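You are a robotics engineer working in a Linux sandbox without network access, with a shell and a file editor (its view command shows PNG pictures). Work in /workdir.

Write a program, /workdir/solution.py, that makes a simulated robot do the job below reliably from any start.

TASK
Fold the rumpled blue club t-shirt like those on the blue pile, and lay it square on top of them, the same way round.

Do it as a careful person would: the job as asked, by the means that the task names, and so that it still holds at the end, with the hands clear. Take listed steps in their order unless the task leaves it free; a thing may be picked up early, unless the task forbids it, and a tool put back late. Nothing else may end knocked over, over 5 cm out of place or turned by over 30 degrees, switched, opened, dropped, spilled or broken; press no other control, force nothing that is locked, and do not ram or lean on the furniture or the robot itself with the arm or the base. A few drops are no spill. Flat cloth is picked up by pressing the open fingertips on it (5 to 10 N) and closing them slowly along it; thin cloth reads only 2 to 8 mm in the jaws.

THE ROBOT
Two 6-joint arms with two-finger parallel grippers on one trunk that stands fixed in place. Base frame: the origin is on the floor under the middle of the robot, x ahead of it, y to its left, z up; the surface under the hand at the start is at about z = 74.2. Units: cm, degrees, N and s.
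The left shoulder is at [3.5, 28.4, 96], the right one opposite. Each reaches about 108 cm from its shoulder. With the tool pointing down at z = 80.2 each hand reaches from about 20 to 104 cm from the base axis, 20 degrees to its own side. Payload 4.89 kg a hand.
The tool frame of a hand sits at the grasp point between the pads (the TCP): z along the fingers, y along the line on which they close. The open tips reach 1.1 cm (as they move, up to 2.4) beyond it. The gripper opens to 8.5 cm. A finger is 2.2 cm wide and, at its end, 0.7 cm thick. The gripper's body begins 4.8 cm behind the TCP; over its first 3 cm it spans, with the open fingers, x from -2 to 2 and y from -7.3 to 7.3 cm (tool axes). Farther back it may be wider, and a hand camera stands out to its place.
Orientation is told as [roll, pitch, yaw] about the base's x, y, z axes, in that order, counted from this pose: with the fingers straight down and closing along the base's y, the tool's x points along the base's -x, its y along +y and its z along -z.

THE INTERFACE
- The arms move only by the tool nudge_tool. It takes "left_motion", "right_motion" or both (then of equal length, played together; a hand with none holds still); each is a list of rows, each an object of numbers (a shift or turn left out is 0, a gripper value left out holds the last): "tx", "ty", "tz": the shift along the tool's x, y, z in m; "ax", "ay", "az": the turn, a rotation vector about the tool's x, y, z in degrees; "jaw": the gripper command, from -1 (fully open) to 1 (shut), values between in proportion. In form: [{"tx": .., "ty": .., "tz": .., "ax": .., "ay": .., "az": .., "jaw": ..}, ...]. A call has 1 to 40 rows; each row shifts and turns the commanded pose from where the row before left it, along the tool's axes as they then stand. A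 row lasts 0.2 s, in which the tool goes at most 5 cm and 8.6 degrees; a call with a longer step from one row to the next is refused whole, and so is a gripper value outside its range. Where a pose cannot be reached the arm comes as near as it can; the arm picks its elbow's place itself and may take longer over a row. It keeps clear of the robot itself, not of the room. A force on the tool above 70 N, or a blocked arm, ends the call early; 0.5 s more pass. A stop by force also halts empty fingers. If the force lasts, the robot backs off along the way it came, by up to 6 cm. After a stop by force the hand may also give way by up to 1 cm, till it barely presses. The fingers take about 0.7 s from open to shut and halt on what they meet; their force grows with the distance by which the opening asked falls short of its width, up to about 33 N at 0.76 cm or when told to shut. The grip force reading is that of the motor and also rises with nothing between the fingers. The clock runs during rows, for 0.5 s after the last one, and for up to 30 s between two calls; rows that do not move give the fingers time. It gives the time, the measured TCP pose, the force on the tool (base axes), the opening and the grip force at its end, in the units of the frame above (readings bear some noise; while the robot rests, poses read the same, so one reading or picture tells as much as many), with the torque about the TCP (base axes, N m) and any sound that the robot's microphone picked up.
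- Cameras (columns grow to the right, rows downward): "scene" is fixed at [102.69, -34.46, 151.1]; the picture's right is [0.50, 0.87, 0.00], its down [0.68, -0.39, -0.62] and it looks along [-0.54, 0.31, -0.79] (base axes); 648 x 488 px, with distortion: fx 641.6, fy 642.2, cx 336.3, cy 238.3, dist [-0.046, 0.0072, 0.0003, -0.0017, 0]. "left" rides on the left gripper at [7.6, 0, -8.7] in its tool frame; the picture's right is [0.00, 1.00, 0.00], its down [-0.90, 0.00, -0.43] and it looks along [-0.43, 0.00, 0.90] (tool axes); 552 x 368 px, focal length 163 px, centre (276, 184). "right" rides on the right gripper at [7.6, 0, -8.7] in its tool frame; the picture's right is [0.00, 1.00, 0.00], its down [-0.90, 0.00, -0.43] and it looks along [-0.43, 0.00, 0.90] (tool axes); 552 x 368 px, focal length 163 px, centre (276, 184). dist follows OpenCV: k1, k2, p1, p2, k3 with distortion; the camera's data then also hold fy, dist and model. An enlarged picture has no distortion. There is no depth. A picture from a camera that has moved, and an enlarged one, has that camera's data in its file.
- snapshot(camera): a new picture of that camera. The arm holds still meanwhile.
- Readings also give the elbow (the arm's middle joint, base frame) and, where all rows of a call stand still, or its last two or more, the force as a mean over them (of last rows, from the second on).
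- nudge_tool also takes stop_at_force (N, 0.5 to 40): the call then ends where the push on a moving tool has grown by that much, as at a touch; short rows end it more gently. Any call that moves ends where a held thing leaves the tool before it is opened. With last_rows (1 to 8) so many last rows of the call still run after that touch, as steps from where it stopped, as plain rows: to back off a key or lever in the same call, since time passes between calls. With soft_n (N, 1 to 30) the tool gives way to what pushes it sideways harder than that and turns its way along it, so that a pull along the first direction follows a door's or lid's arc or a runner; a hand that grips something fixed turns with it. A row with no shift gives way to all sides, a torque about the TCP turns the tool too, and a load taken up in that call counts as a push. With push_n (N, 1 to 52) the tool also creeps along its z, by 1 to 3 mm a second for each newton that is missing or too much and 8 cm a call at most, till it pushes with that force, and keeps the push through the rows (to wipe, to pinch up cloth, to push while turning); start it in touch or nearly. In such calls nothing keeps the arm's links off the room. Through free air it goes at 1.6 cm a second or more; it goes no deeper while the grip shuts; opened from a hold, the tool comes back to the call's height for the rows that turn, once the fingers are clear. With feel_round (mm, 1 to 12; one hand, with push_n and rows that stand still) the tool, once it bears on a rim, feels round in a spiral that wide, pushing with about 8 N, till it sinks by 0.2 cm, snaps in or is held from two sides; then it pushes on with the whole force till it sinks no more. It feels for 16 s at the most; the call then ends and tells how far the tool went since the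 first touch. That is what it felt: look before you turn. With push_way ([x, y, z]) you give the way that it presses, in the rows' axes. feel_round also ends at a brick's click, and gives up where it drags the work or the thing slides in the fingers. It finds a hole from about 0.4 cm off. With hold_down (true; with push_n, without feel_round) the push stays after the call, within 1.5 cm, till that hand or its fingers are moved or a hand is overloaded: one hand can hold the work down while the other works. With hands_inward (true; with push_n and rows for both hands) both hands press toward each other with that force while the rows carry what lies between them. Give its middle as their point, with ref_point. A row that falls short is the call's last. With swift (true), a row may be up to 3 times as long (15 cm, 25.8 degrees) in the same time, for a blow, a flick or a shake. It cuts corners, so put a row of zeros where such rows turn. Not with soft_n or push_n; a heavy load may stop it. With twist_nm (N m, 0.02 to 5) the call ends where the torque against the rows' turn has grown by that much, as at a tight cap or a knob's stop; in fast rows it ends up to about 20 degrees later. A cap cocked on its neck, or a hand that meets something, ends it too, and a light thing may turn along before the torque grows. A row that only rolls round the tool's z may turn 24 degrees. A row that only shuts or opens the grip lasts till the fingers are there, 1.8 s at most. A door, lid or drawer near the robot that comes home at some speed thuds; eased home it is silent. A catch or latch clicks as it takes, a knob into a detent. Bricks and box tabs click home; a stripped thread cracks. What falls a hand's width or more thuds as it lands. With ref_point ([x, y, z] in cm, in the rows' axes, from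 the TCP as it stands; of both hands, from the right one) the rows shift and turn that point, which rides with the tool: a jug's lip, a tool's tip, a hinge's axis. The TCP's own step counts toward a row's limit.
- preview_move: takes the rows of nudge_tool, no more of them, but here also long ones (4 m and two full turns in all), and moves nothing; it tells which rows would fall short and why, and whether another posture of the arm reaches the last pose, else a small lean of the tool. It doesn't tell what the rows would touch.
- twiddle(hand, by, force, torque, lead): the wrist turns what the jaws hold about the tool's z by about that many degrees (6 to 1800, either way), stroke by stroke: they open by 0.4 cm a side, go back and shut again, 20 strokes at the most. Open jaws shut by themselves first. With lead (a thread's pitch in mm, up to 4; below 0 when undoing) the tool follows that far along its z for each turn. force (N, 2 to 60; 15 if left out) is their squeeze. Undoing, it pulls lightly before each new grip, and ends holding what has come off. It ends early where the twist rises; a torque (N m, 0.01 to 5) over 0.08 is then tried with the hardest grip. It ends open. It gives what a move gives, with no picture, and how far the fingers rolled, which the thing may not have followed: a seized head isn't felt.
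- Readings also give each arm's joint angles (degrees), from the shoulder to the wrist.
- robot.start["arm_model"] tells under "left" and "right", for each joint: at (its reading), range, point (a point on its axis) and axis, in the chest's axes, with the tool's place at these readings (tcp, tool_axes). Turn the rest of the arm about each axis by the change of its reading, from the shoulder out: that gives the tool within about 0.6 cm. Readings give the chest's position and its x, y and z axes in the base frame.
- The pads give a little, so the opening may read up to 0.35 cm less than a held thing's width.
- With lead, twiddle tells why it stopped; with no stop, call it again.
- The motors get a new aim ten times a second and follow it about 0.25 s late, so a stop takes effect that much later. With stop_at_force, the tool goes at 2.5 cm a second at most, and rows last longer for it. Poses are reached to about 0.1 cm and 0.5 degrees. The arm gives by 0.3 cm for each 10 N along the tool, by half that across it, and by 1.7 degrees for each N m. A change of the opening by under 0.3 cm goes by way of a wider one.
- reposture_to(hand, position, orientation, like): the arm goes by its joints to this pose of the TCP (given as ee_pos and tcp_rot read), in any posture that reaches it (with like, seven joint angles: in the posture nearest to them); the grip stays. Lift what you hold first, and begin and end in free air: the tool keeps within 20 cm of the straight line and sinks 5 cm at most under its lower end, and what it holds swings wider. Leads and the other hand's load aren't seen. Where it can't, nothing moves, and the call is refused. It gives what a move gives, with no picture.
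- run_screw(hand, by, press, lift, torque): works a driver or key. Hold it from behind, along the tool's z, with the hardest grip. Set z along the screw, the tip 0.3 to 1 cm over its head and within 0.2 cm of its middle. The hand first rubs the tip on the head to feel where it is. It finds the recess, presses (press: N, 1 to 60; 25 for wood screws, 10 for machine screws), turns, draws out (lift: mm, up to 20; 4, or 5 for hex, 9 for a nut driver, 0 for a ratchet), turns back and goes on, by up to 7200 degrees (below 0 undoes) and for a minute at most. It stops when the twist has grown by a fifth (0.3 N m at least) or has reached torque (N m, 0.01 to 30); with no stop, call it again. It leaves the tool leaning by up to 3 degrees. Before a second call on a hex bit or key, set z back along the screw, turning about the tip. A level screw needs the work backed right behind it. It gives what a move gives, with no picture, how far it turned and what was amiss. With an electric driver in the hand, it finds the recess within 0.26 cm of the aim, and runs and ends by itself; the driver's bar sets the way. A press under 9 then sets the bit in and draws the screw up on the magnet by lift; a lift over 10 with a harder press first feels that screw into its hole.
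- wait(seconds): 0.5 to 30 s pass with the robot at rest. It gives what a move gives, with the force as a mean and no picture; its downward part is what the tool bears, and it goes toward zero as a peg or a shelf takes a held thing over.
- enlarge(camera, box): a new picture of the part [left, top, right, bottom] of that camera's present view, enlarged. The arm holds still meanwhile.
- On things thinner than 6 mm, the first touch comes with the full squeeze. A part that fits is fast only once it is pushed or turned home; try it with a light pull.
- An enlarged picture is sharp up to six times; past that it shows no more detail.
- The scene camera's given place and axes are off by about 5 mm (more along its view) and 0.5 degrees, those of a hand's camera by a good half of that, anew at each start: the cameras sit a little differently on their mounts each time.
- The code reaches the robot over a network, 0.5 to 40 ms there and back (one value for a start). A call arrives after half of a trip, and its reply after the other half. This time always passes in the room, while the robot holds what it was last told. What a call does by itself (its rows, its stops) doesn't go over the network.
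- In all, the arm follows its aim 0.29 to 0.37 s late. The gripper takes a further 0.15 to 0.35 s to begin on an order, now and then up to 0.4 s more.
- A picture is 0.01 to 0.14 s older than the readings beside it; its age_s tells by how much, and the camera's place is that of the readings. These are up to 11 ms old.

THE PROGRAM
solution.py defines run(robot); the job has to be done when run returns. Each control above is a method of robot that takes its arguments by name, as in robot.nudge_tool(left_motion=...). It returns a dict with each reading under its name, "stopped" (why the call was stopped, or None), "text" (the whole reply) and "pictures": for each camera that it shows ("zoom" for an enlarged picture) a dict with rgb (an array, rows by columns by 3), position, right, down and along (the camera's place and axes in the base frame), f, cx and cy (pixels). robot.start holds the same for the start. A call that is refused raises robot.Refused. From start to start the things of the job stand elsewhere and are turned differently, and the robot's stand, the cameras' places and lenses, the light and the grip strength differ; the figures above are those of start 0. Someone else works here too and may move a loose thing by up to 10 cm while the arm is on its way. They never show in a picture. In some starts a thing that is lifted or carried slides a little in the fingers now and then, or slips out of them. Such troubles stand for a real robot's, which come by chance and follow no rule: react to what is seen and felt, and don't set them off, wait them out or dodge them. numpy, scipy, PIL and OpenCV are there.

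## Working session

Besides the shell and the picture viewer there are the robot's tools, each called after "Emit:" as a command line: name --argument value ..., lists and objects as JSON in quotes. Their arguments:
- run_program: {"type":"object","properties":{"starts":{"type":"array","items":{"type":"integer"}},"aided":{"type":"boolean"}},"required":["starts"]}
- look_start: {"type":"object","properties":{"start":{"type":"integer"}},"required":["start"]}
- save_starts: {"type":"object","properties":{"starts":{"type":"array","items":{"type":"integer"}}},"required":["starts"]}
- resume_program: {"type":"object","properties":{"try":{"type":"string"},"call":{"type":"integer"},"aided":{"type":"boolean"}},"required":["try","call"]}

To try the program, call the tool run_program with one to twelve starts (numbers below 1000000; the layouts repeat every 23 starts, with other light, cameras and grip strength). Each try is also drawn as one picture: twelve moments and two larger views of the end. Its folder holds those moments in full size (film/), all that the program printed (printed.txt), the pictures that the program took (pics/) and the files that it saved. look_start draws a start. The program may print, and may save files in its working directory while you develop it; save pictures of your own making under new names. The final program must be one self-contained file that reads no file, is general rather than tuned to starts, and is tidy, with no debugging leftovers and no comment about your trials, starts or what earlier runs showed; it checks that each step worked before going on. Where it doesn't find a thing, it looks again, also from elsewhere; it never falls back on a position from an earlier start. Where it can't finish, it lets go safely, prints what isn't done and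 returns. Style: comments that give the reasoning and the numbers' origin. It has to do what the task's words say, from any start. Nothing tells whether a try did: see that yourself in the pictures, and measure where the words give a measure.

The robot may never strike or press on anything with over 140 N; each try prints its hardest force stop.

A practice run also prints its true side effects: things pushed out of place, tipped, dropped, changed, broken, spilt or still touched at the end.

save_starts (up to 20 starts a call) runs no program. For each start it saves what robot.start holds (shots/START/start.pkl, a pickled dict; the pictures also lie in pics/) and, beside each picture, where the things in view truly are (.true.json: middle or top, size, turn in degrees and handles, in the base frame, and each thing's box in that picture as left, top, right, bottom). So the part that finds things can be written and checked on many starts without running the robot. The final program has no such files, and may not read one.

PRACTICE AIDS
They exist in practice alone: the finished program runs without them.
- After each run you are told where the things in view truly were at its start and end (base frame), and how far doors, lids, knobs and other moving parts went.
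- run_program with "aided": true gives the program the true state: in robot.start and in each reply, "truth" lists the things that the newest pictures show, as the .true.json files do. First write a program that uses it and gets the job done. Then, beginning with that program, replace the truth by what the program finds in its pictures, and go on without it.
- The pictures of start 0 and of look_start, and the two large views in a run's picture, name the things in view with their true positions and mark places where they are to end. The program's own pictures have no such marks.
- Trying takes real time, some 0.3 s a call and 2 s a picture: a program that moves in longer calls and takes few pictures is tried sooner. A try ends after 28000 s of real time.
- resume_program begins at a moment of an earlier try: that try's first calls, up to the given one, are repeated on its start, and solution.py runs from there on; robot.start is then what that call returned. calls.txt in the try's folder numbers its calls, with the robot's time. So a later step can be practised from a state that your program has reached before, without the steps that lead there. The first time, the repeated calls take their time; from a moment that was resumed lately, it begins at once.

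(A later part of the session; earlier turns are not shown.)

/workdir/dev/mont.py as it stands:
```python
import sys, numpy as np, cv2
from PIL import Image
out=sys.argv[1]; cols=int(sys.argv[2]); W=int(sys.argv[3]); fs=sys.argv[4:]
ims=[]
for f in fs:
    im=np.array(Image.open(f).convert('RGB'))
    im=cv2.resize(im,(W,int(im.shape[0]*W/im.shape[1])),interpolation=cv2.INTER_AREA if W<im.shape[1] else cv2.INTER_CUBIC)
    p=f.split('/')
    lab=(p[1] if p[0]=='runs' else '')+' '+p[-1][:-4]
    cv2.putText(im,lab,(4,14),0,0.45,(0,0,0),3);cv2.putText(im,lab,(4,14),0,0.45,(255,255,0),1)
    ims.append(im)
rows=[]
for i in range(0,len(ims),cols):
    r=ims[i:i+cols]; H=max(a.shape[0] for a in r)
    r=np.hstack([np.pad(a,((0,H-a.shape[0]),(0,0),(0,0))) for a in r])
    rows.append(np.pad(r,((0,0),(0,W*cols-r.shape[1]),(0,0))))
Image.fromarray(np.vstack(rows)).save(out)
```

Emit:
run_program --starts '[7,10,16,18,30,33,39,41,53,62,64,76]' --aided true

```text
start 7: the program ran to its end; ended at 30 s after 12 calls; force stops 0; side effects: none; picture: runs/006_start7/film.png
truly, at the start (base frame, cm): blue club t-shirt middle [67.7, -8.4, 76.3]; yellow polishing cloth middle [79.4, -38.7, 75.7]; folded blue t-shirt middle [40.0, -1.3, 77.1], turned -89.0 degrees; folded blue t-shirt middle [41.0, -0.9, 75.0], turned -91.0 degrees; red polishing cloth middle [77.8, -58.0, 76.1]
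truly, at the end (base frame, cm): blue club t-shirt middle [50.6, -37.5, 76.3]
clock 17:30:35
[   2.1 real      1]  n=7 stop=None l [54.94, 40.01, 107.86] [-0.2, 0.0, 0.0] F[0.2, -0.1, 0.2] w8.52 g0.1 | r [62.62, -24.11, 99.41] [0.0, 0.0, 0.0] F[-0.6, 0.1, -0.7] w8.52 g0.1
[   4.0 real      1] above n=6 stop=None l [54.94, 40.02, 107.86] [0.0, 0.0, 0.0] F[0.3, 0.6, -0.7] w8.52 g0.0 | r [59.78, -5.31, 87.92] [-0.2, 0.0, -21.2] F[0.6, 0.2, -0.3] w3.99 g0.1
[  11.1 real     80] pinch n=6 stop=None l [54.92, 40.01, 107.87] [0.0, 0.0, 0.0] F[0.7, 0.1, 0.1] w8.52 g0.0 | r [59.83, -5.36, 76.79] [0.0, 0.1, -21.2] F[0.1, -0.2, 4.7] w0.46 g11.3
[  15.4 real    137] lift n=17 stop=None l [55.01, -0.22, 115.91] [-76.2, 0.3, 20.4] F[-0.3, 0.0, 0.3] w8.52 g0.0 | r [57.99, -30.0, 133.97] [-0.1, -0.1, -89.8] F[0.0, -0.1, -0.2] w0.39 g9.4
[  17.1 real    157] turn n=5 stop=None l [55.02, -0.24, 115.9] [-76.3, 0.3, 20.5] F[0.5, -0.2, -0.4] w8.52 g0.1 | r [58.0, -30.0, 134.01] [0.0, -0.1, 0.1] F[-0.1, 0.6, -0.8] w0.39 g8.4
[  18.9 real    181] turn n=5 stop=None l [55.02, -0.24, 115.9] [-76.3, 0.3, 20.5] F[-0.3, -0.2, 0.4] w8.52 g0.0 | r [58.02, -30.0, 133.99] [0.0, -0.1, 89.9] F[0.0, -1.9, 0.5] w0.33 g6.9
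[  27.5 real    267] lay n=35 stop=None l [55.01, -0.24, 115.91] [-76.3, 0.3, 20.5] F[0.2, -0.6, 0.5] w8.52 g0.0 | r [48.94, -14.46, 90.13] [0.0, -0.1, 0.2] F[0.3, 0.4, 1.0] w4.06 g0.0
[  30.4 real    269] view n=11 stop=None l [54.87, 40.06, 108.02] [-0.3, 0.0, -0.1] F[-0.4, 0.0, 0.1] w4.05 g0.2 | r [45.0, -37.46, 118.07] [0.1, -0.2, 0.1] F[0.2, -0.6, 0.0] w4.06 g0.0
top1 area 414.609375
clock 17:35:06

start 10: the program ran to its end; ended at 32 s after 12 calls; force stops 0; side effects: none; picture: runs/006_start10/film.png
truly, at the start (base frame, cm): blue club t-shirt middle [74.1, -2.8, 76.2]; folded blue t-shirt middle [45.0, 3.7, 77.1], turned -89.0 degrees; folded blue t-shirt middle [46.0, 4.1, 75.0], turned -91.0 degrees; yellow polishing cloth middle [84.4, -33.7, 75.7]
truly, at the end (base frame, cm): blue club t-shirt middle [57.2, -24.6, 75.6]
clock 17:30:16
[   1.8 real      1]  n=5 stop=None l [55.05, 39.98, 107.96] [-0.1, 0.0, 0.0] F[0.0, -0.9, 0.7] w8.53 g0.1 | r [59.8, -18.43, 109.87] [0.0, 0.0, 0.0] F[-0.2, -0.3, -0.6] w8.51 g0.1
[   4.5 real      2] above n=10 stop=None l [55.09, 39.93, 107.95] [0.0, 0.0, 0.0] F[0.5, -0.5, 0.4] w8.53 g0.1 | r [71.77, -14.38, 88.04] [-0.1, 0.1, 78.2] F[0.5, 0.0, -0.2] w4.03 g0.0
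[  11.6 real     86] pinch n=6 stop=None l [55.06, 39.93, 107.96] [0.0, 0.0, 0.0] F[0.1, 0.1, 0.2] w8.53 g0.0 | r [71.78, -14.26, 76.96] [0.0, 0.0, 78.3] F[-0.6, -0.3, 6.2] w0.58 g16.9
[  17.6 real    175] lift n=27 stop=None l [55.06, -0.27, 115.81] [-76.6, 0.2, 20.5] F[-0.5, 0.0, 0.0] w8.53 g0.0 | r [57.94, -30.02, 133.87] [-0.1, -0.1, -89.9] F[0.8, 0.3, -1.1] w0.45 g40.3
[  19.4 real    197] turn n=5 stop=None l [55.11, -0.23, 115.79] [-76.7, 0.3, 20.4] F[0.6, 0.2, 0.3] w8.53 g0.1 | r [58.05, -30.01, 133.94] [0.1, 0.0, -0.2] F[-0.4, 0.9, -0.6] w0.46 g40.0
[  21.0 real    216] turn n=5 stop=None l [55.1, -0.23, 115.8] [-76.7, 0.3, 20.4] F[0.6, 0.1, -0.3] w8.53 g0.2 | r [58.02, -30.02, 133.96] [0.1, 0.1, 89.7] F[0.4, 0.0, -0.6] w0.46 g40.3
[  29.3 real    304] lay n=35 stop=None l [55.09, -0.25, 115.8] [-76.7, 0.3, 20.4] F[0.7, 0.0, -0.8] w8.53 g0.1 | r [54.06, -9.45, 90.08] [0.1, 0.1, -0.3] F[0.0, -0.6, -0.2] w4.05 g0.1
[  32.3 real    306] view n=11 stop=None l [54.95, 39.86, 108.04] [0.0, 0.1, 0.1] F[-0.9, -0.7, -0.5] w4.04 g0.0 | r [49.83, -32.19, 118.0] [0.1, 0.1, -0.3] F[0.0, -0.6, -0.5] w4.05 g0.0
top1 area 594.125
clock 17:35:23

start 16: the program ran to its end; ended at 30 s after 12 calls; force stops 0; side effects: none; picture: runs/006_start16/film.png
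truly, at the start (base frame, cm): blue club t-shirt middle [70.5, 1.5, 76.2]; yellow polishing cloth middle [79.4, -38.6, 75.7]; red polishing cloth middle [77.8, -57.9, 76.1]
truly, at the end (base frame, cm): blue club t-shirt middle [48.7, -35.0, 75.6]
truly, parts that move: door lever turns from 0 (shut) to 40 (open) degrees: -0 at the start, -0 to -0 on the way, -0 at the end
clock 17:30:18
[   1.5 real      1]  n=4 stop=None l [54.79, 39.92, 107.9] [-0.1, -0.1, 0.1] F[0.1, 0.9, -0.1] w8.51 g0.2 | r [60.96, -34.84, 107.97] [0.0, 0.0, 0.0] F[0.3, 0.3, -0.9] w8.52 g0.1
[   4.8 real      2] above n=13 stop=None l [54.83, 39.9, 107.9] [0.0, 0.0, 0.1] F[0.4, -0.6, -0.1] w8.51 g0.1 | r [80.85, 5.85, 87.7] [0.0, -1.8, 21.6] F[0.2, 0.9, -0.3] w4.07 g0.1
[   7.7 real     18] pinch n=6 stop=None l [54.81, 39.89, 107.91] [0.0, 0.0, 0.1] F[-1.2, 0.2, 0.2] w8.51 g0.1 | r [81.02, 5.73, 76.89] [0.0, -2.2, 21.6] F[1.3, -1.6, 8.3] w0.24 g29.8
[  13.1 real     78] lift n=19 stop=None l [55.08, -0.2, 115.94] [-76.3, 0.1, 20.3] F[-0.2, 0.1, 0.6] w8.51 g0.0 | r [58.11, -30.15, 133.82] [-0.1, -0.2, -90.0] F[-0.2, 0.4, -0.4] w0.19 g29.8
[  15.7 real    100] turn n=5 stop=None l [55.09, -0.2, 115.93] [-76.3, 0.1, 20.3] F[-0.1, -0.4, -1.0] w8.51 g0.0 | r [57.95, -29.92, 134.07] [-0.1, -0.3, -0.2] F[0.3, -0.7, -0.7] w0.19 g29.7
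[  17.4 real    117] turn n=5 stop=None l [55.09, -0.2, 115.94] [-76.3, 0.1, 20.3] F[-0.5, -0.8, 0.7] w8.51 g0.0 | r [57.84, -29.98, 134.03] [-0.1, 0.1, 89.8] F[-0.3, 0.2, -0.8] w0.19 g29.8
[  25.7 real    203] lay n=35 stop=None l [55.08, -0.21, 115.93] [-76.3, 0.1, 20.3] F[-0.1, -0.1, 0.0] w8.51 g0.1 | r [48.93, -14.47, 90.01] [0.2, -0.1, -0.2] F[-0.3, -0.7, -0.2] w4.0 g0.0
[  29.5 real    206] view n=11 stop=None l [54.96, 40.0, 107.87] [-0.1, 0.1, 0.0] F[-0.3, 0.0, -1.0] w4.05 g0.0 | r [45.03, -37.36, 118.21] [0.2, 0.0, -0.2] F[-0.2, -0.3, 0.5] w4.0 g0.1
top1 area 590.15625
clock 17:33:44

start 18: the program ran to its end; ended at 30 s after 12 calls; force stops 0; side effects: none; picture: runs/006_start18/film.png
truly, at the start (base frame, cm): blue club t-shirt middle [70.8, -5.1, 76.2]; folded blue t-shirt middle [40.0, -1.3, 77.1], turned -89.0 degrees; yellow polishing cloth middle [79.4, -38.6, 75.7]; folded blue t-shirt middle [41.0, -0.8, 75.0], turned -91.0 degrees; red polishing cloth middle [77.8, -57.9, 76.1]
truly, at the end (base frame, cm): blue club t-shirt middle [52.8, -28.1, 75.5]
clock 17:30:16
[   1.9 real      1]  n=6 stop=None l [55.08, 40.1, 108.11] [-0.2, -0.1, 0.1] F[0.0, 0.0, 0.1] w8.49 g0.0 | r [65.45, -35.17, 108.82] [-0.2, -0.1, 0.1] F[-0.3, 0.3, -0.1] w8.54 g0.0
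[   5.8 real      3] above n=12 stop=None l [55.08, 40.09, 108.11] [0.0, 0.0, 0.1] F[0.0, 0.3, 0.8] w8.49 g0.0 | r [67.24, 4.32, 88.04] [0.0, -0.1, -69.7] F[-0.7, -0.3, 0.0] w4.01 g0.1
[  10.5 real     57] pinch n=6 stop=None l [55.06, 40.1, 108.12] [0.0, 0.0, 0.1] F[-0.2, -0.5, -0.2] w8.49 g0.1 | r [67.28, 4.43, 77.15] [0.1, 0.1, -69.9] F[-0.8, 1.2, 10.2] w0.71 g19.2
    off right [-0.01  0.01  0.55]
[  14.9 real    124] lift n=18 stop=None l [55.06, -0.36, 116.0] [-76.4, 0.2, 20.7] F[0.6, 0.1, -0.1] w8.49 g0.1 | r [58.16, -30.18, 134.05] [0.0, -0.1, -89.7] F[0.5, 1.3, -1.2] w0.64 g17.4
[  17.5 real    156] turn n=5 stop=None l [55.06, -0.37, 115.99] [-76.5, 0.2, 20.7] F[0.0, -0.2, -1.0] w8.49 g0.0 | r [58.0, -30.09, 133.95] [0.1, 0.0, -0.3] F[0.0, 0.5, -1.1] w0.64 g16.7
[  19.2 real    173] turn n=5 stop=None l [55.06, -0.37, 115.99] [-76.5, 0.2, 20.7] F[0.0, -1.1, 0.4] w8.49 g0.1 | r [58.0, -30.09, 133.93] [0.3, 0.0, 89.9] F[0.2, -0.7, -1.2] w0.6 g16.3
[  27.4 real    273] lay n=35 stop=None l [55.05, -0.35, 116.0] [-76.5, 0.2, 20.6] F[-1.0, -0.4, 0.3] w8.49 g0.0 | r [48.91, -14.52, 90.01] [0.2, -0.2, -0.1] F[1.1, 0.7, -0.2] w4.02 g0.0
[  30.3 real    275] view n=11 stop=None l [54.98, 39.96, 108.12] [-0.5, 0.2, 0.0] F[-0.2, -0.5, 0.3] w3.99 g0.0 | r [45.04, -37.42, 118.16] [0.3, -0.3, -0.1] F[-0.9, -0.1, -0.5] w4.02 g0.1
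top1 area 523.875
clock 17:34:52

start 30: the program ran to its end; ended at 50 s after 15 calls; force stops 0; side effects: none; picture: runs/006_start30/film.png
truly, at the start (base frame, cm): blue club t-shirt middle [67.7, -8.4, 76.3]; yellow polishing cloth middle [79.4, -38.6, 75.7]; red polishing cloth middle [77.8, -57.9, 76.1]; folded blue t-shirt middle [40.0, -1.3, 77.1], turned -89.0 degrees; folded blue t-shirt middle [41.0, -0.8, 75.0], turned -91.0 degrees
truly, at the end (base frame, cm): blue club t-shirt middle [48.3, -37.2, 75.8]
clock 17:31:00
[   1.8 real      1]  n=6 stop=None l [55.05, 39.87, 108.0] [-0.2, -0.1, 0.0] F[-0.3, -0.1, 0.7] w8.52 g0.1 | r [66.99, -35.59, 104.52] [-0.2, -0.1, 0.1] F[-0.1, 0.3, -0.2] w8.54 g0.0
[   4.2 real      2] above n=9 stop=None l [55.05, 39.85, 108.0] [0.0, 0.0, 0.0] F[-0.9, -0.7, -0.2] w8.52 g0.0 | r [60.09, -5.19, 88.1] [-0.3, 0.1, -21.7] F[-0.8, 0.2, -0.3] w4.04 g0.1
[  11.3 real    102] pinch n=6 stop=None l [55.05, 39.86, 108.0] [0.0, 0.0, 0.0] F[0.3, 1.2, -0.2] w8.52 g0.0 | r [59.89, -5.31, 76.8] [0.2, 0.1, -21.6] F[0.0, 1.1, 3.8] w0.43 g14.8
[  15.3 real    158] lift n=17 stop=None l [54.89, -0.48, 115.76] [-76.0, 0.2, 20.4] F[0.8, 0.2, 1.0] w8.52 g0.0 | r [58.24, -29.82, 134.13] [0.2, 0.0, 0.1] F[0.1, 0.2, 0.3] w0.39 g14.1
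[  22.9 real    244] lay n=32 stop=None l [54.92, -0.48, 115.73] [-76.3, 0.3, 20.3] F[0.3, -0.9, -0.2] w8.52 g0.1 | r [49.16, -14.66, 89.87] [0.0, -0.1, -0.1] F[-0.2, -0.8, 0.6] w4.01 g0.1
[  25.9 real    246] view n=11 stop=None l [54.85, 40.0, 107.92] [-0.2, 0.3, -0.1] F[0.0, 0.4, 0.5] w4.01 g0.0 | r [45.11, -37.8, 118.15] [0.0, -0.1, -0.1] F[0.5, 0.9, 0.9] w4.01 g0.0
top1 area 544.390625
[  28.7 real    249] above n=10 stop=None l [54.89, 40.02, 107.91] [0.2, 0.2, -0.1] F[0.0, -0.1, -0.8] w4.01 g0.1 | r [64.48, -46.35, 87.78] [-0.2, 0.4, -58.6] F[0.3, -0.2, 0.0] w4.01 g0.1
[  35.7 real    298] pinch n=6 stop=None l [54.89, 39.99, 107.91] [0.2, 0.2, -0.1] F[0.4, 0.2, -0.5] w4.01 g0.1 | r [64.6, -46.35, 76.82] [0.2, 0.2, -58.5] F[0.4, -0.1, 3.3] w0.29 g14.6
[  39.5 real    330] lift n=16 stop=None l [54.98, -0.58, 115.91] [-75.9, 0.4, 20.6] F[1.0, -0.2, 0.5] w4.01 g0.1 | r [57.73, -30.14, 133.93] [0.0, 0.1, -0.2] F[0.3, -0.6, -0.5] w0.29 g14.3
[  47.1 real    367] lay n=32 stop=None l [54.98, -0.58, 115.92] [-76.2, 0.4, 20.4] F[0.0, 1.2, 0.4] w4.01 g0.3 | r [48.74, -14.5, 90.03] [-0.1, -0.1, -0.3] F[-0.2, -0.7, -1.4] w4.02 g0.0
[  50.0 real    369] view n=11 stop=None l [54.65, 39.7, 107.58] [-0.2, 0.0, -0.3] F[0.1, 0.2, -0.3] w4.01 g0.1 | r [45.0, -37.25, 117.93] [0.0, -0.1, -0.3] F[0.2, -0.1, 0.2] w4.02 g0.1
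    off left [-0.35 -0.3  -0.42]
top2 area 495.859375
clock 17:37:09

start 33: the program ran to its end; ended at 50 s after 15 calls; force stops 0; side effects: none; picture: runs/006_start33/film.png
truly, at the start (base frame, cm): blue club t-shirt middle [74.1, -2.8, 76.2]; folded blue t-shirt middle [45.0, 3.7, 77.1], turned -89.0 degrees; folded blue t-shirt middle [46.0, 4.1, 75.0], turned -91.0 degrees; yellow polishing cloth middle [84.4, -33.7, 75.7]
truly, at the end (base frame, cm): blue club t-shirt middle [51.6, -32.5, 75.9]
clock 17:31:04
[   1.6 real      1]  n=5 stop=None l [55.14, 39.93, 107.75] [-0.2, -0.1, 0.0] F[-0.9, 0.0, 0.0] w8.54 g0.0 | r [55.78, -21.69, 102.25] [0.0, 0.0, 0.0] F[-0.2, -1.1, 0.2] w8.54 g0.1
[   4.2 real      2] above n=10 stop=None l [55.18, 39.98, 107.74] [0.0, 0.0, 0.0] F[0.4, 0.3, 0.8] w8.54 g0.0 | r [71.7, -14.18, 88.11] [0.1, -0.2, 78.1] F[-0.5, 0.2, 1.1] w4.02 g0.1
[  11.3 real    103] pinch n=6 stop=None l [55.17, 39.98, 107.74] [0.0, 0.0, 0.0] F[-0.1, -0.3, 0.1] w8.54 g0.0 | r [71.74, -14.23, 76.96] [-0.1, -0.2, 78.1] F[-0.1, 0.6, 6.7] w0.61 g15.2
[  15.5 real    160] lift n=16 stop=None l [55.19, -0.1, 116.03] [-76.4, 0.2, 20.6] F[0.3, -0.1, -0.1] w8.54 g0.0 | r [57.99, -30.0, 134.32] [-0.1, 0.0, 0.2] F[0.1, 0.3, -0.2] w0.49 g34.1
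[  22.9 real    239] lay n=31 stop=None l [55.2, -0.13, 116.03] [-76.6, 0.2, 20.5] F[0.7, 0.1, 0.1] w8.54 g0.0 | r [54.03, -9.42, 90.07] [0.2, -0.1, 0.1] F[0.2, 0.3, -0.8] w3.98 g0.1
[  25.9 real    241] view n=11 stop=None l [54.78, 40.19, 107.98] [-0.1, 0.2, -0.3] F[-0.5, 0.7, -0.4] w4.0 g0.1 | r [49.96, -32.16, 118.11] [0.2, -0.2, 0.1] F[0.4, -0.4, -0.2] w3.98 g0.0
top1 area 540.734375
[  28.5 real    243] above n=9 stop=None l [54.84, 40.21, 107.98] [0.0, 0.1, -0.2] F[-1.3, -0.5, -0.8] w4.0 g0.1 | r [57.43, -42.58, 88.12] [-0.2, 0.1, -69.6] F[-0.6, -0.1, -0.2] w3.98 g0.1
[  35.5 real    284] pinch n=6 stop=None l [54.84, 40.21, 107.98] [0.0, 0.1, -0.2] F[0.0, 0.1, 0.1] w4.0 g0.0 | r [57.42, -42.53, 76.81] [0.0, -0.1, -69.6] F[0.7, -0.1, 2.0] w0.4 g11.3
[  39.5 real    314] lift n=16 stop=None l [54.78, -0.22, 116.01] [-76.2, 0.4, 20.4] F[0.7, 0.7, 0.3] w4.0 g0.2 | r [58.07, -29.86, 134.08] [0.2, 0.0, -0.2] F[0.3, -0.2, -0.3] w0.4 g11.1
[  47.0 real    356] lay n=31 stop=None l [54.82, -0.21, 115.99] [-76.4, 0.3, 20.5] F[-0.3, 0.2, 0.2] w4.0 g0.0 | r [54.09, -9.43, 90.22] [0.1, -0.2, -0.3] F[-0.3, 0.4, 0.2] w4.01 g0.0
[  49.8 real    361] view n=11 stop=None l [54.83, 39.89, 107.89] [-0.3, 0.1, 0.0] F[0.3, 0.2, 0.0] w4.0 g0.1 | r [50.11, -32.35, 118.27] [0.2, -0.3, -0.3] F[-0.2, 0.2, -0.1] w4.01 g0.1
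top2 area 450.203125
clock 17:37:06

start 39: the program ran to its end; ended at 48 s after 15 calls; force stops 0; side effects: none; picture: runs/006_start39/film.png
truly, at the start (base frame, cm): blue club t-shirt middle [70.5, 1.5, 76.2]; folded blue t-shirt middle [40.0, -1.3, 77.1], turned -89.0 degrees; folded blue t-shirt middle [41.0, -0.9, 75.0], turned -91.0 degrees; yellow polishing cloth middle [79.4, -38.7, 75.7]
truly, at the end (base frame, cm): blue club t-shirt middle [45.0, -31.4, 76.0]
truly, parts that move: door lever turns from 0 (shut) to 40 (open) degrees: -0 at the start, -0 to -0 on the way, -0 at the end
clock 17:30:18
[   1.9 real      1]  n=6 stop=None l [54.83, 39.96, 107.97] [-0.2, 0.0, 0.0] F[0.3, 0.0, -0.4] w8.55 g0.1 | r [58.63, -23.59, 108.73] [0.0, 0.0, 0.0] F[0.2, -0.3, -0.1] w8.52 g0.1
[   4.8 real      2] above n=11 stop=None l [54.84, 39.97, 107.96] [0.0, 0.0, 0.0] F[0.7, -1.0, -0.4] w8.55 g0.1 | r [80.85, 5.6, 87.97] [-0.3, -1.8, 21.8] F[0.2, 1.4, 0.5] w3.97 g0.1
[  11.9 real     69] pinch n=6 stop=None l [54.82, 39.96, 107.98] [0.0, 0.0, 0.0] F[-0.3, 1.0, 0.2] w8.55 g0.1 | r [80.92, 5.62, 76.93] [-0.1, -2.2, 21.6] F[-0.3, -0.9, 4.1] w0.34 g5.2
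[  16.5 real    121] lift n=19 stop=None l [54.99, -0.3, 116.0] [-76.1, 0.5, 20.5] F[-0.2, 0.4, 0.9] w8.55 g0.1 | r [57.9, -29.87, 134.01] [0.1, 0.1, 0.2] F[0.2, 0.1, 0.1] w0.19 g35.1
[  24.1 real    193] lay n=32 stop=None l [55.02, -0.24, 115.98] [-76.2, 0.5, 20.5] F[-0.3, -0.3, -1.2] w8.55 g0.1 | r [48.92, -14.46, 89.99] [0.0, -0.1, -0.2] F[0.2, -0.4, 0.9] w4.02 g0.1
[  26.9 real    195] view n=11 stop=None l [55.02, 39.96, 108.09] [-0.2, 0.2, -0.2] F[0.4, -0.9, 0.1] w4.01 g0.1 | r [45.02, -37.34, 118.04] [0.1, -0.2, -0.2] F[0.3, -0.8, 0.4] w4.02 g0.0
top1 area 582.078125
[  30.0 real    197] above n=11 stop=None l [55.1, 39.94, 108.1] [0.0, 0.1, 0.0] F[0.5, -0.9, 0.3] w4.01 g0.2 | r [47.93, -52.45, 88.17] [0.1, -0.1, -80.9] F[0.4, -0.2, -0.7] w4.02 g0.0
[  33.3 real    230] pinch n=6 stop=None l [55.07, 39.97, 108.11] [0.0, 0.1, 0.0] F[-0.6, -0.9, -0.4] w4.01 g0.0 | r [47.88, -52.54, 77.17] [-0.1, -0.1, -80.6] F[-2.3, 0.1, 14.4] w0.8 g31.4
    off right [-0.03 -0.08  0.57]
[  37.6 real    283] lift n=18 stop=None l [55.05, -0.34, 115.93] [-76.0, 0.3, 20.5] F[-0.7, -0.1, 0.6] w4.01 g0.0 | r [57.99, -29.93, 133.95] [-0.1, 0.0, 0.0] F[0.8, -0.6, -0.3] w0.73 g28.1
[  45.1 real    353] lay n=32 stop=None l [55.08, -0.31, 115.91] [-76.3, 0.3, 20.3] F[-1.2, -0.1, 0.9] w4.01 g0.0 | r [48.97, -14.38, 89.98] [0.0, -0.2, 0.0] F[-0.3, -0.3, 0.2] w4.06 g0.0
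[  48.0 real    355] view n=11 stop=None l [54.96, 40.1, 108.11] [-0.2, 0.3, 0.0] F[0.5, 0.4, 0.2] w4.01 g0.2 | r [44.88, -37.43, 117.94] [0.0, -0.2, 0.0] F[0.5, 0.0, -0.4] w4.0 g0.1
top2 area 401.609375
clock 17:36:14

start 41: the program ran to its end; ended at 50 s after 15 calls; force stops 0; side effects: none; picture: runs/006_start41/film.png
truly, at the start (base frame, cm): blue club t-shirt middle [70.7, -5.1, 76.2]; folded blue t-shirt middle [40.0, -1.3, 77.1], turned -89.0 degrees; folded blue t-shirt middle [41.0, -0.9, 75.0], turned -91.0 degrees; yellow polishing cloth middle [79.4, -38.7, 75.7]
truly, at the end (base frame, cm): blue club t-shirt middle [45.2, -36.5, 75.6]
clock 17:30:35
[   1.9 real      1]  n=6 stop=None l [55.1, 39.84, 107.9] [-0.2, 0.0, 0.0] F[-0.1, 0.4, 0.8] w8.51 g0.0 | r [51.24, -22.72, 105.93] [0.0, 0.0, 0.0] F[-0.3, -0.5, -0.2] w8.53 g0.0
[   4.7 real      2] above n=10 stop=None l [55.11, 39.88, 107.92] [0.0, 0.0, 0.0] F[-0.3, -0.4, -0.5] w8.51 g0.0 | r [67.32, 4.33, 87.96] [0.0, 0.1, -70.3] F[0.4, 0.1, -0.9] w4.0 g0.0
[  11.7 real    103] pinch n=6 stop=None l [55.08, 39.87, 107.94] [0.0, 0.0, 0.0] F[0.3, 0.4, -0.4] w8.51 g0.0 | r [67.44, 4.43, 77.11] [0.4, 0.0, -70.0] F[-3.2, -0.6, 12.3] w0.72 g12.7
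    off right [0.16 0.01 0.51]
[  16.7 real    160] lift n=18 stop=None l [55.09, -0.13, 115.95] [-76.5, 0.3, 20.6] F[0.8, 0.1, -0.5] w8.51 g0.1 | r [58.0, -30.13, 133.94] [0.2, -0.1, -0.1] F[0.1, 0.4, -1.6] w0.48 g34.5
[  24.4 real    251] lay n=32 stop=None l [55.07, -0.12, 115.95] [-76.5, 0.3, 20.6] F[-0.6, 0.4, 0.2] w8.51 g0.1 | r [48.86, -14.54, 90.1] [0.2, -0.2, -0.2] F[-0.3, 0.3, -0.8] w3.95 g0.1
[  27.3 real    257] view n=11 stop=None l [55.08, 39.94, 108.27] [-0.4, 0.2, 0.1] F[0.2, 0.5, 0.7] w4.02 g0.1 | r [44.93, -37.42, 117.99] [0.3, -0.3, -0.2] F[0.1, 0.3, 0.5] w3.95 g0.0
top1 area 369.1875
[  30.1 real    260] above n=10 stop=None l [55.17, 40.01, 108.28] [-0.1, 0.1, 0.1] F[0.6, 0.9, 0.0] w4.02 g0.1 | r [58.95, -42.05, 88.01] [-0.1, -0.1, -77.8] F[-0.8, 0.0, -0.1] w3.95 g0.0
[  34.8 real    294] pinch n=6 stop=None l [55.15, 40.01, 108.29] [-0.1, 0.1, 0.1] F[-0.3, -0.5, -0.6] w4.02 g0.1 | r [59.01, -41.94, 76.71] [-0.1, 0.1, -77.7] F[0.4, 0.1, 2.6] w0.42 g35.0
[  39.1 real    332] lift n=16 stop=None l [55.08, -0.24, 116.03] [-76.3, 0.4, 20.5] F[-0.4, 0.1, 0.1] w4.02 g0.0 | r [58.2, -29.96, 134.03] [-0.1, 0.0, 0.1] F[0.2, -0.6, -0.5] w0.42 g35.1
[  46.8 real    378] lay n=32 stop=None l [55.09, -0.25, 116.02] [-76.4, 0.4, 20.5] F[-0.6, 0.1, 0.4] w4.02 g0.0 | r [48.99, -14.3, 90.11] [0.0, 0.0, 0.1] F[-0.2, 0.3, 1.2] w4.03 g0.1
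[  49.7 real    381] view n=11 stop=None l [54.89, 40.08, 108.16] [-0.4, 0.2, -0.2] F[0.0, 0.6, 0.3] w4.02 g0.0 | r [45.11, -37.32, 118.04] [0.1, 0.0, 0.1] F[0.3, -0.2, 0.7] w4.03 g0.0
top2 area 531.125
clock 17:36:56

start 53: the program ran to its end; ended at 34 s after 13 calls; force stops 0; side effects: club tee is still touched; picture: runs/006_start53/film.png
truly, at the start (base frame, cm): blue club t-shirt middle [67.7, -8.4, 76.3]; yellow polishing cloth middle [79.4, -38.7, 75.7]; red polishing cloth middle [77.8, -58.0, 76.1]; folded blue t-shirt middle [40.0, -1.3, 77.1], turned -89.0 degrees; folded blue t-shirt middle [41.0, -0.9, 75.0], turned -91.0 degrees; rail cleaner bottle middle [73.7, -74.8, 78.7], turned -90.0 degrees
truly, at the end (base frame, cm): blue club t-shirt middle [41.4, -33.5, 76.3]; folded blue t-shirt middle [40.8, 0.2, 77.1], turned -89.0 degrees; folded blue t-shirt middle [41.0, -0.7, 75.0], turned -91.0 degrees; yellow polishing cloth middle [79.4, -38.7, 75.7]
clock 17:31:06
[   1.7 real      1]  n=5 stop=None l [54.95, 40.02, 108.07] [-0.2, 0.0, 0.0] F[-0.4, 0.0, -0.6] w8.52 g0.1 | r [69.26, -39.64, 99.96] [0.0, 0.0, 0.0] F[0.1, 0.3, -0.1] w8.54 g0.1
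[   4.4 real      2] above n=10 stop=None l [54.94, 39.97, 108.06] [0.0, 0.0, 0.0] F[-0.3, 0.2, -0.5] w8.52 g0.0 | r [59.73, -5.37, 87.96] [-0.3, 0.0, -21.1] F[-0.2, -0.3, 0.0] w4.01 g0.1
[  11.5 real     88] pinch n=6 stop=None l [54.94, 39.97, 108.07] [0.0, 0.0, 0.0] F[0.4, 0.4, 0.2] w8.52 g0.0 | r [59.8, -5.33, 76.82] [0.1, -0.2, -21.0] F[-0.2, 0.2, 3.6] w0.4 g13.4
[  14.8 real    134] above n=13 stop=None l [76.81, -1.96, 88.05] [0.0, 0.2, 35.7] F[-0.3, 0.1, 0.3] w4.01 g0.0 | r [59.81, -5.35, 76.81] [0.1, -0.2, -21.0] F[-0.4, 0.8, 3.0] w0.4 g13.5
[  21.9 real    236] pinch n=6 stop=None l [76.85, -1.95, 76.91] [-0.3, -0.1, 35.8] F[0.1, -0.4, 8.7] w0.33 g8.2 | r [59.79, -5.33, 76.82] [0.2, -0.2, -21.0] F[0.6, 0.9, 3.8] w0.4 g13.2
[  26.5 real    286] lift n=16 stop=None l [56.96, -17.08, 118.04] [-1.0, -0.1, 0.3] F[1.8, -18.7, -0.9] w0.34 g42.1 | r [56.82, -41.11, 117.87] [1.2, 0.1, 0.6] F[-2.4, 19.1, 0.8] w0.32 g42.1
    off left [-0.04 -0.68  0.04]
[  27.7 real    301] stretch n=5 stop=stopped in row 1 (right hand): the force on the tool changed by as much as was asked; the commanded pose now lies on the row's line, as far along as the tool got l [56.87, -17.59, 118.11] [-1.8, -0.2, 0.4] F[1.3, -13.8, -1.8] w0.2 g42.0 | r [56.84, -41.42, 117.9] [1.6, 0.1, 0.7] F[-1.7, 13.2, -0.3] w0.32 g42.0
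    text ["stopped in row 1 (right hand): the force on the tool changed by as much as was asked; the commanded pose now lies on the row's line, as far along as the tool got"]
[  32.0 real    340] lay n=24 stop=None l [32.55, -18.45, 78.7] [-1.6, -0.4, 0.4] F[1.1, -7.4, 0.1] w0.2 g41.9 | r [32.8, -41.11, 78.83] [0.6, 0.2, 0.4] F[-2.0, 8.3, -0.3] w0.32 g41.9
    off left [  3.55  -2.05 -16.3 ]
    off right [  3.8   -0.69 -16.17]
[  33.5 real    355] view n=16 stop=stopped in row 5 (left hand): the held thing left the tool; the commanded pose is now the measured one l [37.22, -7.88, 81.02] [-1.7, -0.3, 0.1] F[1.0, 0.4, 0.4] w0.0 g34.2 | r [35.71, -40.77, 82.82] [0.0, 0.0, -0.1] F[-0.1, 0.3, -0.8] w0.32 g41.0
    text ['stopped in row 5 (left hand): the held thing left the tool; the commanded pose is now the measured one']
top1 area 401.953125
clock 17:37:02

start 62: the program ran to its end; ended at 25 s after 13 calls; force stops 0; side effects: club tee is still touched; picture: runs/006_start62/film.png
truly, at the start (base frame, cm): blue club t-shirt middle [70.5, 1.5, 76.2]; folded blue t-shirt middle [40.0, -1.3, 77.1], turned -89.0 degrees; folded blue t-shirt middle [41.0, -0.9, 75.0], turned -91.0 degrees; yellow polishing cloth middle [79.4, -38.7, 75.7]
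truly, at the end (base frame, cm): blue club t-shirt middle [41.0, -32.1, 76.2]; folded blue t-shirt middle [40.3, -0.6, 77.1], turned -90.0 degrees; folded blue t-shirt middle [41.0, -0.8, 75.0], turned -91.0 degrees; yellow polishing cloth middle [79.4, -38.7, 75.7]
clock 17:31:03
[   1.9 real      1]  n=6 stop=None l [55.05, 40.15, 108.18] [-0.2, 0.0, 0.0] F[0.6, 0.5, -0.7] w8.52 g0.1 | r [51.56, -22.0, 99.42] [0.0, 0.0, 0.0] F[-0.3, -0.6, 0.7] w8.54 g0.1
[   4.7 real      3] above n=10 stop=None l [55.05, 40.23, 108.19] [0.0, 0.0, 0.0] F[1.4, -1.0, 0.3] w8.52 g0.1 | r [67.27, -9.91, 88.11] [0.1, 0.2, 74.4] F[0.2, 0.5, 0.3] w4.08 g0.2
[   7.6 real     34] pinch n=6 stop=None l [55.03, 40.22, 108.19] [0.0, 0.0, 0.0] F[0.7, 0.0, -1.1] w8.52 g0.1 | r [67.29, -10.0, 76.8] [0.2, 0.1, 74.3] F[-0.5, 0.3, 2.8] w0.52 g29.4
[  10.8 real     91] above n=12 stop=None l [80.87, 5.44, 87.96] [0.2, 0.0, 21.6] F[0.6, -0.3, -0.3] w4.07 g0.1 | r [67.29, -9.99, 76.8] [0.2, 0.1, 74.3] F[0.6, 0.6, 3.8] w0.52 g29.8
[  13.7 real    139] pinch n=6 stop=None l [81.04, 5.56, 76.9] [-0.3, -0.2, 21.6] F[1.2, -1.0, 7.7] w0.22 g29.7 | r [67.29, -9.98, 76.8] [0.1, 0.1, 74.3] F[-1.2, -0.8, 3.9] w0.52 g29.3
[  17.6 real    199] lift n=16 stop=None l [56.89, -16.58, 118.03] [-0.3, 0.2, 0.0] F[0.6, -5.1, -0.2] w0.22 g30.1 | r [57.07, -41.16, 117.94] [0.4, 0.0, 0.2] F[-1.2, 4.6, -0.3] w0.52 g29.9
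[  19.2 real    223] stretch n=5 stop=stopped in row 1 (right hand): the force on the tool changed by as much as was asked; the commanded pose now lies on the row's line, as far along as the tool got l [56.76, -16.87, 118.01] [-0.8, -0.2, 0.0] F[1.1, -7.0, 0.1] w0.22 g30.0 | r [57.11, -42.46, 117.92] [0.8, 0.3, 0.5] F[-2.2, 5.8, -1.2] w0.57 g29.5
    text ["stopped in row 1 (right hand): the force on the tool changed by as much as was asked; the commanded pose now lies on the row's line, as far along as the tool got"]
[  23.4 real    278] lay n=24 stop=None l [32.28, -17.19, 78.91] [-0.8, -0.3, 0.0] F[0.8, -5.7, 0.2] w0.22 g30.1 | r [32.85, -42.36, 78.71] [0.4, 0.2, 0.2] F[-0.6, 5.2, 0.4] w0.52 g30.3
    off left [  3.28  -0.79 -16.09]
    off right [  3.85  -0.9  -16.29]
[  25.0 real    302] view n=16 stop=stopped in row 6 (left hand): the held thing left the tool; the commanded pose is now the measured one l [37.82, -4.64, 81.25] [-1.2, -0.2, 0.1] F[0.6, 0.6, -0.8] w0.0 g20.7 | r [36.57, -41.22, 83.9] [-0.2, -0.1, -0.2] F[0.4, -0.4, 1.0] w0.4 g30.2
    text ['stopped in row 6 (left hand): the held thing left the tool; the commanded pose is now the measured one']
top1 area 320.140625
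clock 17:36:06

start 64: the program ran to its end; ended at 27 s after 13 calls; force stops 0; side effects: club tee is still touched; picture: runs/006_start64/film.png
truly, at the start (base frame, cm): blue club t-shirt middle [70.7, -5.1, 76.2]; yellow polishing cloth middle [79.4, -38.7, 75.7]; door lever middle [112.2, 31.1, 102.1], turned to -0.0 degrees (shut 0.0, open 40.0)
truly, at the end (base frame, cm): blue club t-shirt middle [41.3, -32.9, 76.5]; folded blue t-shirt middle [40.7, 0.5, 77.1], turned -90.0 degrees; folded blue t-shirt middle [41.2, -0.4, 75.0], turned -92.0 degrees; yellow polishing cloth middle [79.4, -38.7, 75.7]
truly, parts that move: door lever turns from 0 (shut) to 40 (open) degrees: -0 at the start, -0 to -0 on the way, -0 at the end
clock 17:30:37
[   1.7 real      1]  n=5 stop=None l [55.05, 39.93, 107.96] [-0.1, -0.2, 0.0] F[1.2, 0.2, 0.3] w8.51 g0.1 | r [57.68, -28.79, 109.59] [0.0, 0.0, 0.0] F[-0.3, -0.8, -0.4] w8.5 g0.1
[   4.6 real      2] above n=11 stop=None l [55.05, 39.94, 107.96] [0.0, 0.0, 0.0] F[0.2, 0.1, -0.2] w8.51 g0.0 | r [70.22, -16.91, 88.06] [0.2, 0.0, 87.7] F[0.2, 0.6, 0.2] w4.0 g0.1
[   8.4 real     45] pinch n=6 stop=None l [55.04, 39.93, 107.97] [0.0, 0.0, 0.0] F[-0.5, 0.3, -0.2] w8.51 g0.0 | r [70.15, -16.99, 76.91] [-0.3, 0.0, 87.7] F[-0.1, -0.3, 4.6] w0.64 g16.7
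[  11.5 real     95] above n=11 stop=None l [67.05, 4.31, 87.9] [-0.1, 0.0, -70.1] F[-0.3, -0.3, -0.4] w4.02 g0.1 | r [70.14, -17.0, 76.92] [-0.3, 0.0, 87.7] F[-0.4, -0.3, 4.5] w0.64 g16.5
[  15.1 real    162] pinch n=6 stop=None l [67.28, 4.35, 77.08] [0.0, -0.6, -70.4] F[-1.4, -1.0, 10.6] w0.7 g21.4 | r [70.13, -17.0, 76.92] [-0.3, 0.0, 87.7] F[-0.6, -0.3, 4.8] w0.64 g16.2
[  19.4 real    241] lift n=17 stop=None l [56.92, -16.69, 117.99] [-0.4, -0.2, -0.4] F[-0.3, -8.9, 0.0] w0.68 g21.0 | r [56.88, -41.11, 118.11] [0.6, 0.1, 0.7] F[-0.1, 8.7, -0.4] w0.55 g28.9
[  20.7 real    266] stretch n=5 stop=stopped in row 1 (right hand): the force on the tool changed by as much as was asked; the commanded pose now lies on the row's line, as far along as the tool got l [56.84, -17.04, 118.13] [-0.9, -0.2, -1.0] F[-0.5, -9.9, 0.3] w0.68 g20.7 | r [56.87, -41.59, 118.08] [0.7, 0.1, 0.8] F[-0.1, 9.0, 0.0] w0.55 g28.5
    text ["stopped in row 1 (right hand): the force on the tool changed by as much as was asked; the commanded pose now lies on the row's line, as far along as the tool got"]
[  24.9 real    321] lay n=24 stop=None l [32.44, -17.02, 78.73] [-0.8, -0.4, -0.8] F[1.1, -6.0, 0.9] w0.65 g20.0 | r [32.8, -40.73, 78.67] [0.4, 0.1, 0.1] F[0.2, 6.7, 0.1] w0.48 g28.7
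    off left [  3.44  -0.62 -16.27]
    off right [  3.8   -0.14 -16.33]
[  26.5 real    345] view n=16 stop=stopped in row 6 (left hand): the held thing left the tool; the commanded pose is now the measured one l [38.14, -3.97, 81.58] [-0.9, -0.2, -0.7] F[-0.1, -1.6, 1.3] w0.01 g0.0 | r [36.47, -40.31, 84.01] [0.2, 0.1, -0.2] F[-0.9, -0.1, -0.4] w0.39 g28.9
    text ['stopped in row 6 (left hand): the held thing left the tool; the commanded pose is now the measured one']
top1 area 356.125
clock 17:36:24

start 76: the program ran to its end; ended at 36 s after 13 calls; force stops 1, the hardest at 80 N; side effects: none; picture: runs/006_start76/film.png
truly, at the start (base frame, cm): blue club t-shirt middle [67.7, -8.4, 76.3]; folded blue t-shirt middle [40.0, -1.3, 77.1], turned -89.0 degrees; folded blue t-shirt middle [41.0, -0.9, 75.0], turned -91.0 degrees
truly, at the end (base frame, cm): blue club t-shirt middle [44.0, -60.0, 76.2]
, 0.9, 0.0] w8.52 g0.0 | r [52.14, -20.55, 107.03] [0.0, 0.0, 0.0] F[0.6, 0.1, -0.4] w8.53 g0.0
[   3.8 real      2] above n=7 stop=None l [54.91, 39.99, 108.07] [0.0, 0.0, 0.0] F[0.0, 0.2, 0.5] w8.52 g0.0 | r [59.83, -5.4, 88.04] [0.0, 0.1, -21.1] F[-0.9, 0.6, -0.1] w4.02 g0.0
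[   8.2 real     59] pinch n=6 stop=None l [54.9, 39.98, 108.08] [0.0, 0.0, 0.0] F[0.2, 0.0, 0.2] w8.52 g0.0 | r [59.85, -5.31, 76.73] [0.3, -0.5, -21.0] F[0.4, 1.1, 6.3] w0.38 g23.7
[  11.4 real    102] above n=12 stop=None l [64.53, 1.94, 88.53] [0.1, -0.1, -71.1] F[0.1, 1.0, -0.5] w4.04 g0.1 | r [59.85, -5.33, 76.73] [0.3, -0.5, -21.0] F[0.4, 0.2, 7.0] w0.35 g24.3
    off left [-0.17  0.75  0.53]
[  13.1 real    130] pinch n=6 stop=stopped in row 6 (left hand): the force on the tool passed its limit at 80 N (the readings are from after the stop) (hand on the other arm); the commanded pose is now the measured one l [65.03, 2.2, 80.97] [-4.1, -2.8, -72.6] F[-3.7, -1.7, 1.8] w3.44 g5.9 | r [59.82, -5.77, 76.72] [-4.1, -0.4, -21.8] F[1.5, 0.4, 7.9] w0.35 g23.7
    text ['stops so far: 1, the hardest at 80 N', 'stopped in row 6 (left hand): the force on the tool passed its limit at 80 N (the readings are from after the stop) (hand on the other arm); the commanded pose is now the measured one']
[  17.0 real    184] lift n=16 stop=None l [56.48, -17.23, 117.24] [1.2, -1.7, 0.7] F[-0.6, 0.1, 0.3] w4.35 g0.2 | r [57.49, -39.21, 120.14] [-3.6, 1.2, -0.5] F[0.3, -0.8, -0.8] w0.35 g23.5
    text ['stops so far: 1, the hardest at 80 N']
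    off left [-0.52 -0.83 -0.76]
    off right [0.49 2.19 2.14]
[  25.7 real    265] stretch n=5 stop=None l [56.5, -17.21, 117.24] [1.1, -1.6, 0.6] F[0.7, 0.1, 0.3] w4.35 g0.0 | r [57.31, -58.85, 121.48] [-3.8, 0.8, -0.1] F[-1.3, -0.4, -0.7] w0.35 g23.9
    text ['stops so far: 1, the hardest at 80 N']
    off right [0.31 2.55 3.48]
[  32.3 real    327] lay n=24 stop=None l [29.13, -17.06, 93.76] [1.0, -1.7, 0.4] F[-0.1, 0.0, -0.1] w3.98 g0.1 | r [28.92, -59.44, 98.78] [-3.6, 0.8, -0.2] F[0.4, -0.3, -0.2] w4.08 g0.0
    text ['stops so far: 1, the hardest at 80 N']
    off left [ 0.13 -0.66 -1.24]
    off right [-0.08  0.96  3.78]
[  36.2 real    329] view n=16 stop=None l [54.22, 39.2, 108.56] [0.9, -1.6, 0.4] F[0.5, -0.1, -0.1] w3.98 g0.1 | r [45.6, -35.0, 120.14] [-3.6, 0.9, -0.2] F[0.5, 1.0, -0.8] w4.04 g0.1
    text ['stops so far: 1, the hardest at 80 N']
    off left [-0.78 -0.8   0.56]
    off right [0.6  2.4  2.14]
top1 area 452.90625
clock 17:36:09
```

```bash
cd /workdir/runs; grep clock 006*/printed.txt
```

```text
006_start10/printed.txt:clock 17:30:16
006_start10/printed.txt:clock 17:35:23
006_start16/printed.txt:clock 17:30:18
006_start16/printed.txt:clock 17:33:44
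006_start18/printed.txt:clock 17:30:16
006_start18/printed.txt:clock 17:34:52
006_start30/printed.txt:clock 17:31:00
006_start30/printed.txt:clock 17:37:09
006_start33/printed.txt:clock 17:31:04
006_start33/printed.txt:clock 17:37:06
006_start39/printed.txt:clock 17:30:18
006_start39/printed.txt:clock 17:36:14
006_start41/printed.txt:clock 17:30:35
006_start41/printed.txt:clock 17:36:56
006_start53/printed.txt:clock 17:31:06
006_start53/printed.txt:clock 17:37:02
006_start62/printed.txt:clock 17:31:03
006_start62/printed.txt:clock 17:36:06
006_start64/printed.txt:clock 17:30:37
006_start64/printed.txt:clock 17:36:24
006_start7/printed.txt:clock 17:30:35
006_start7/printed.txt:clock 17:35:06
006_start76/printed.txt:clock 17:30:39
006_start76/printed.txt:clock 17:36:09
```

```bash
cd /workdir; python3 dev/mont.py dev/m.png 4 400 runs/006_start{7,10,16,18,30,33,39,41}/top1.png runs/006_start{30,33,39,41}/top2.png
```

```text
(no output)
```

View /workdir/dev/m.png

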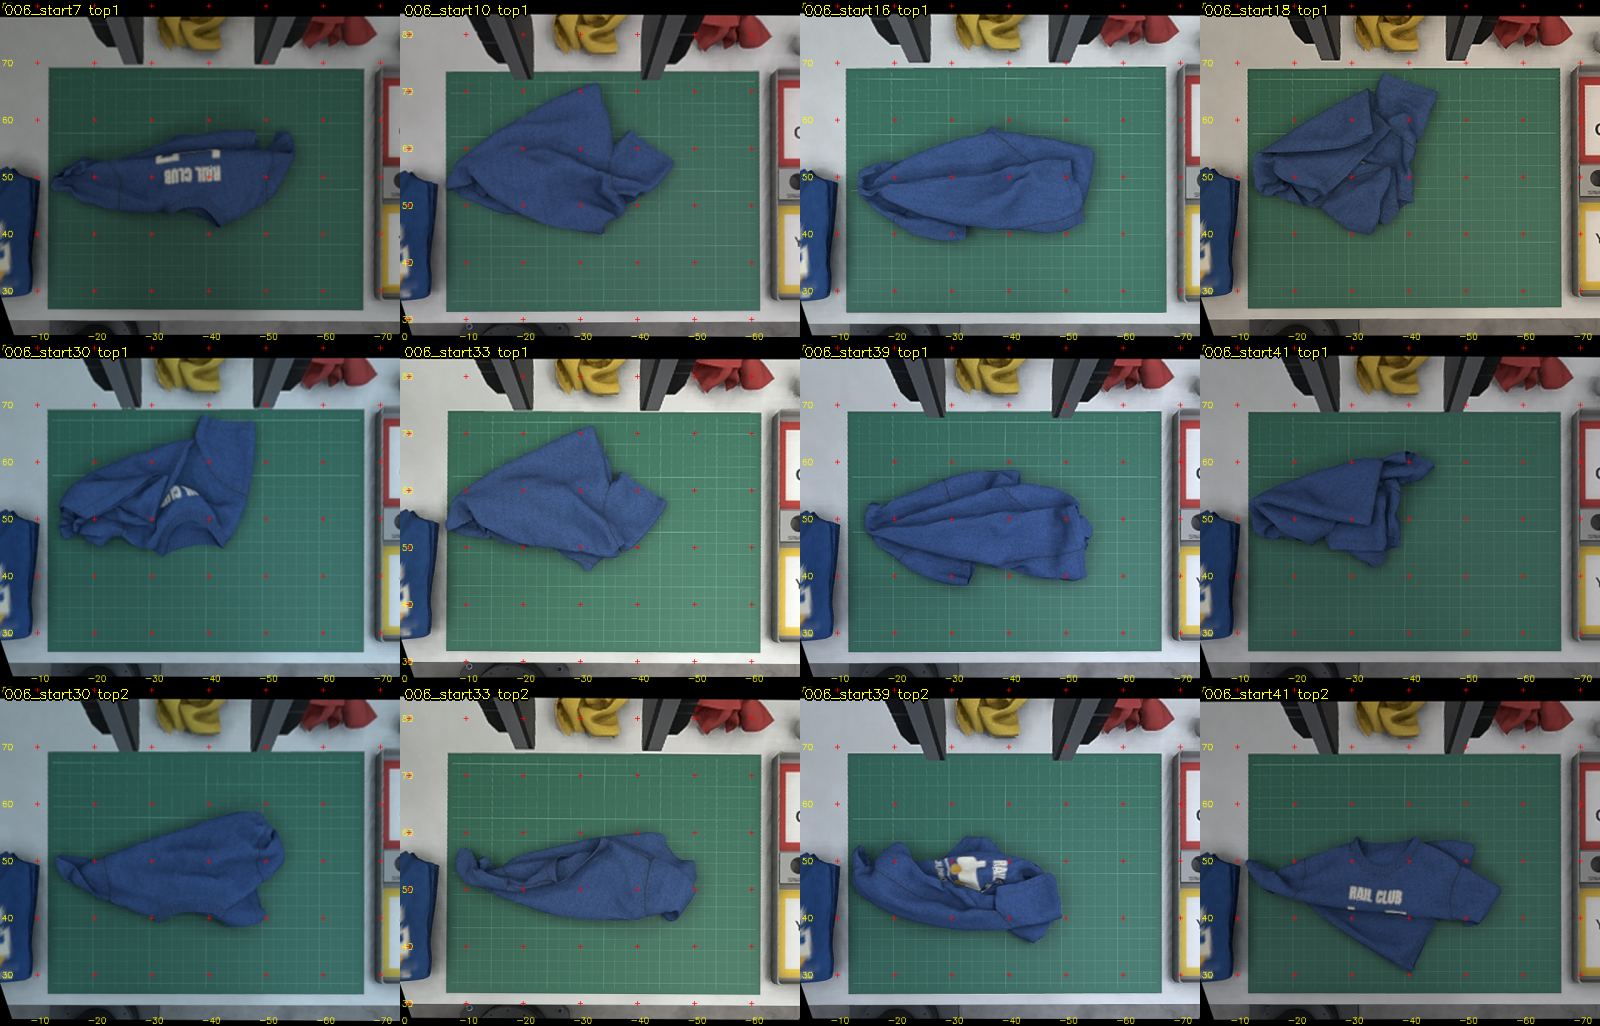

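```bash
cd /workdir; python3 dev/mont.py dev/m.png 3 530 $(ls runs/006_start16/pics/*zoom.png | head -3) $(ls runs/006_start7/pics/*zoom.png | head -3) $(ls runs/006_start53/pics/*{scene,right}.png | grep -v 000) $(ls runs/006_start62/pics/*scene.png | grep -v 000) $(ls runs/006_start{41,30,39}/pics/*zoom.png | awk 'NR%4==0')
```

```text
(no output)
```

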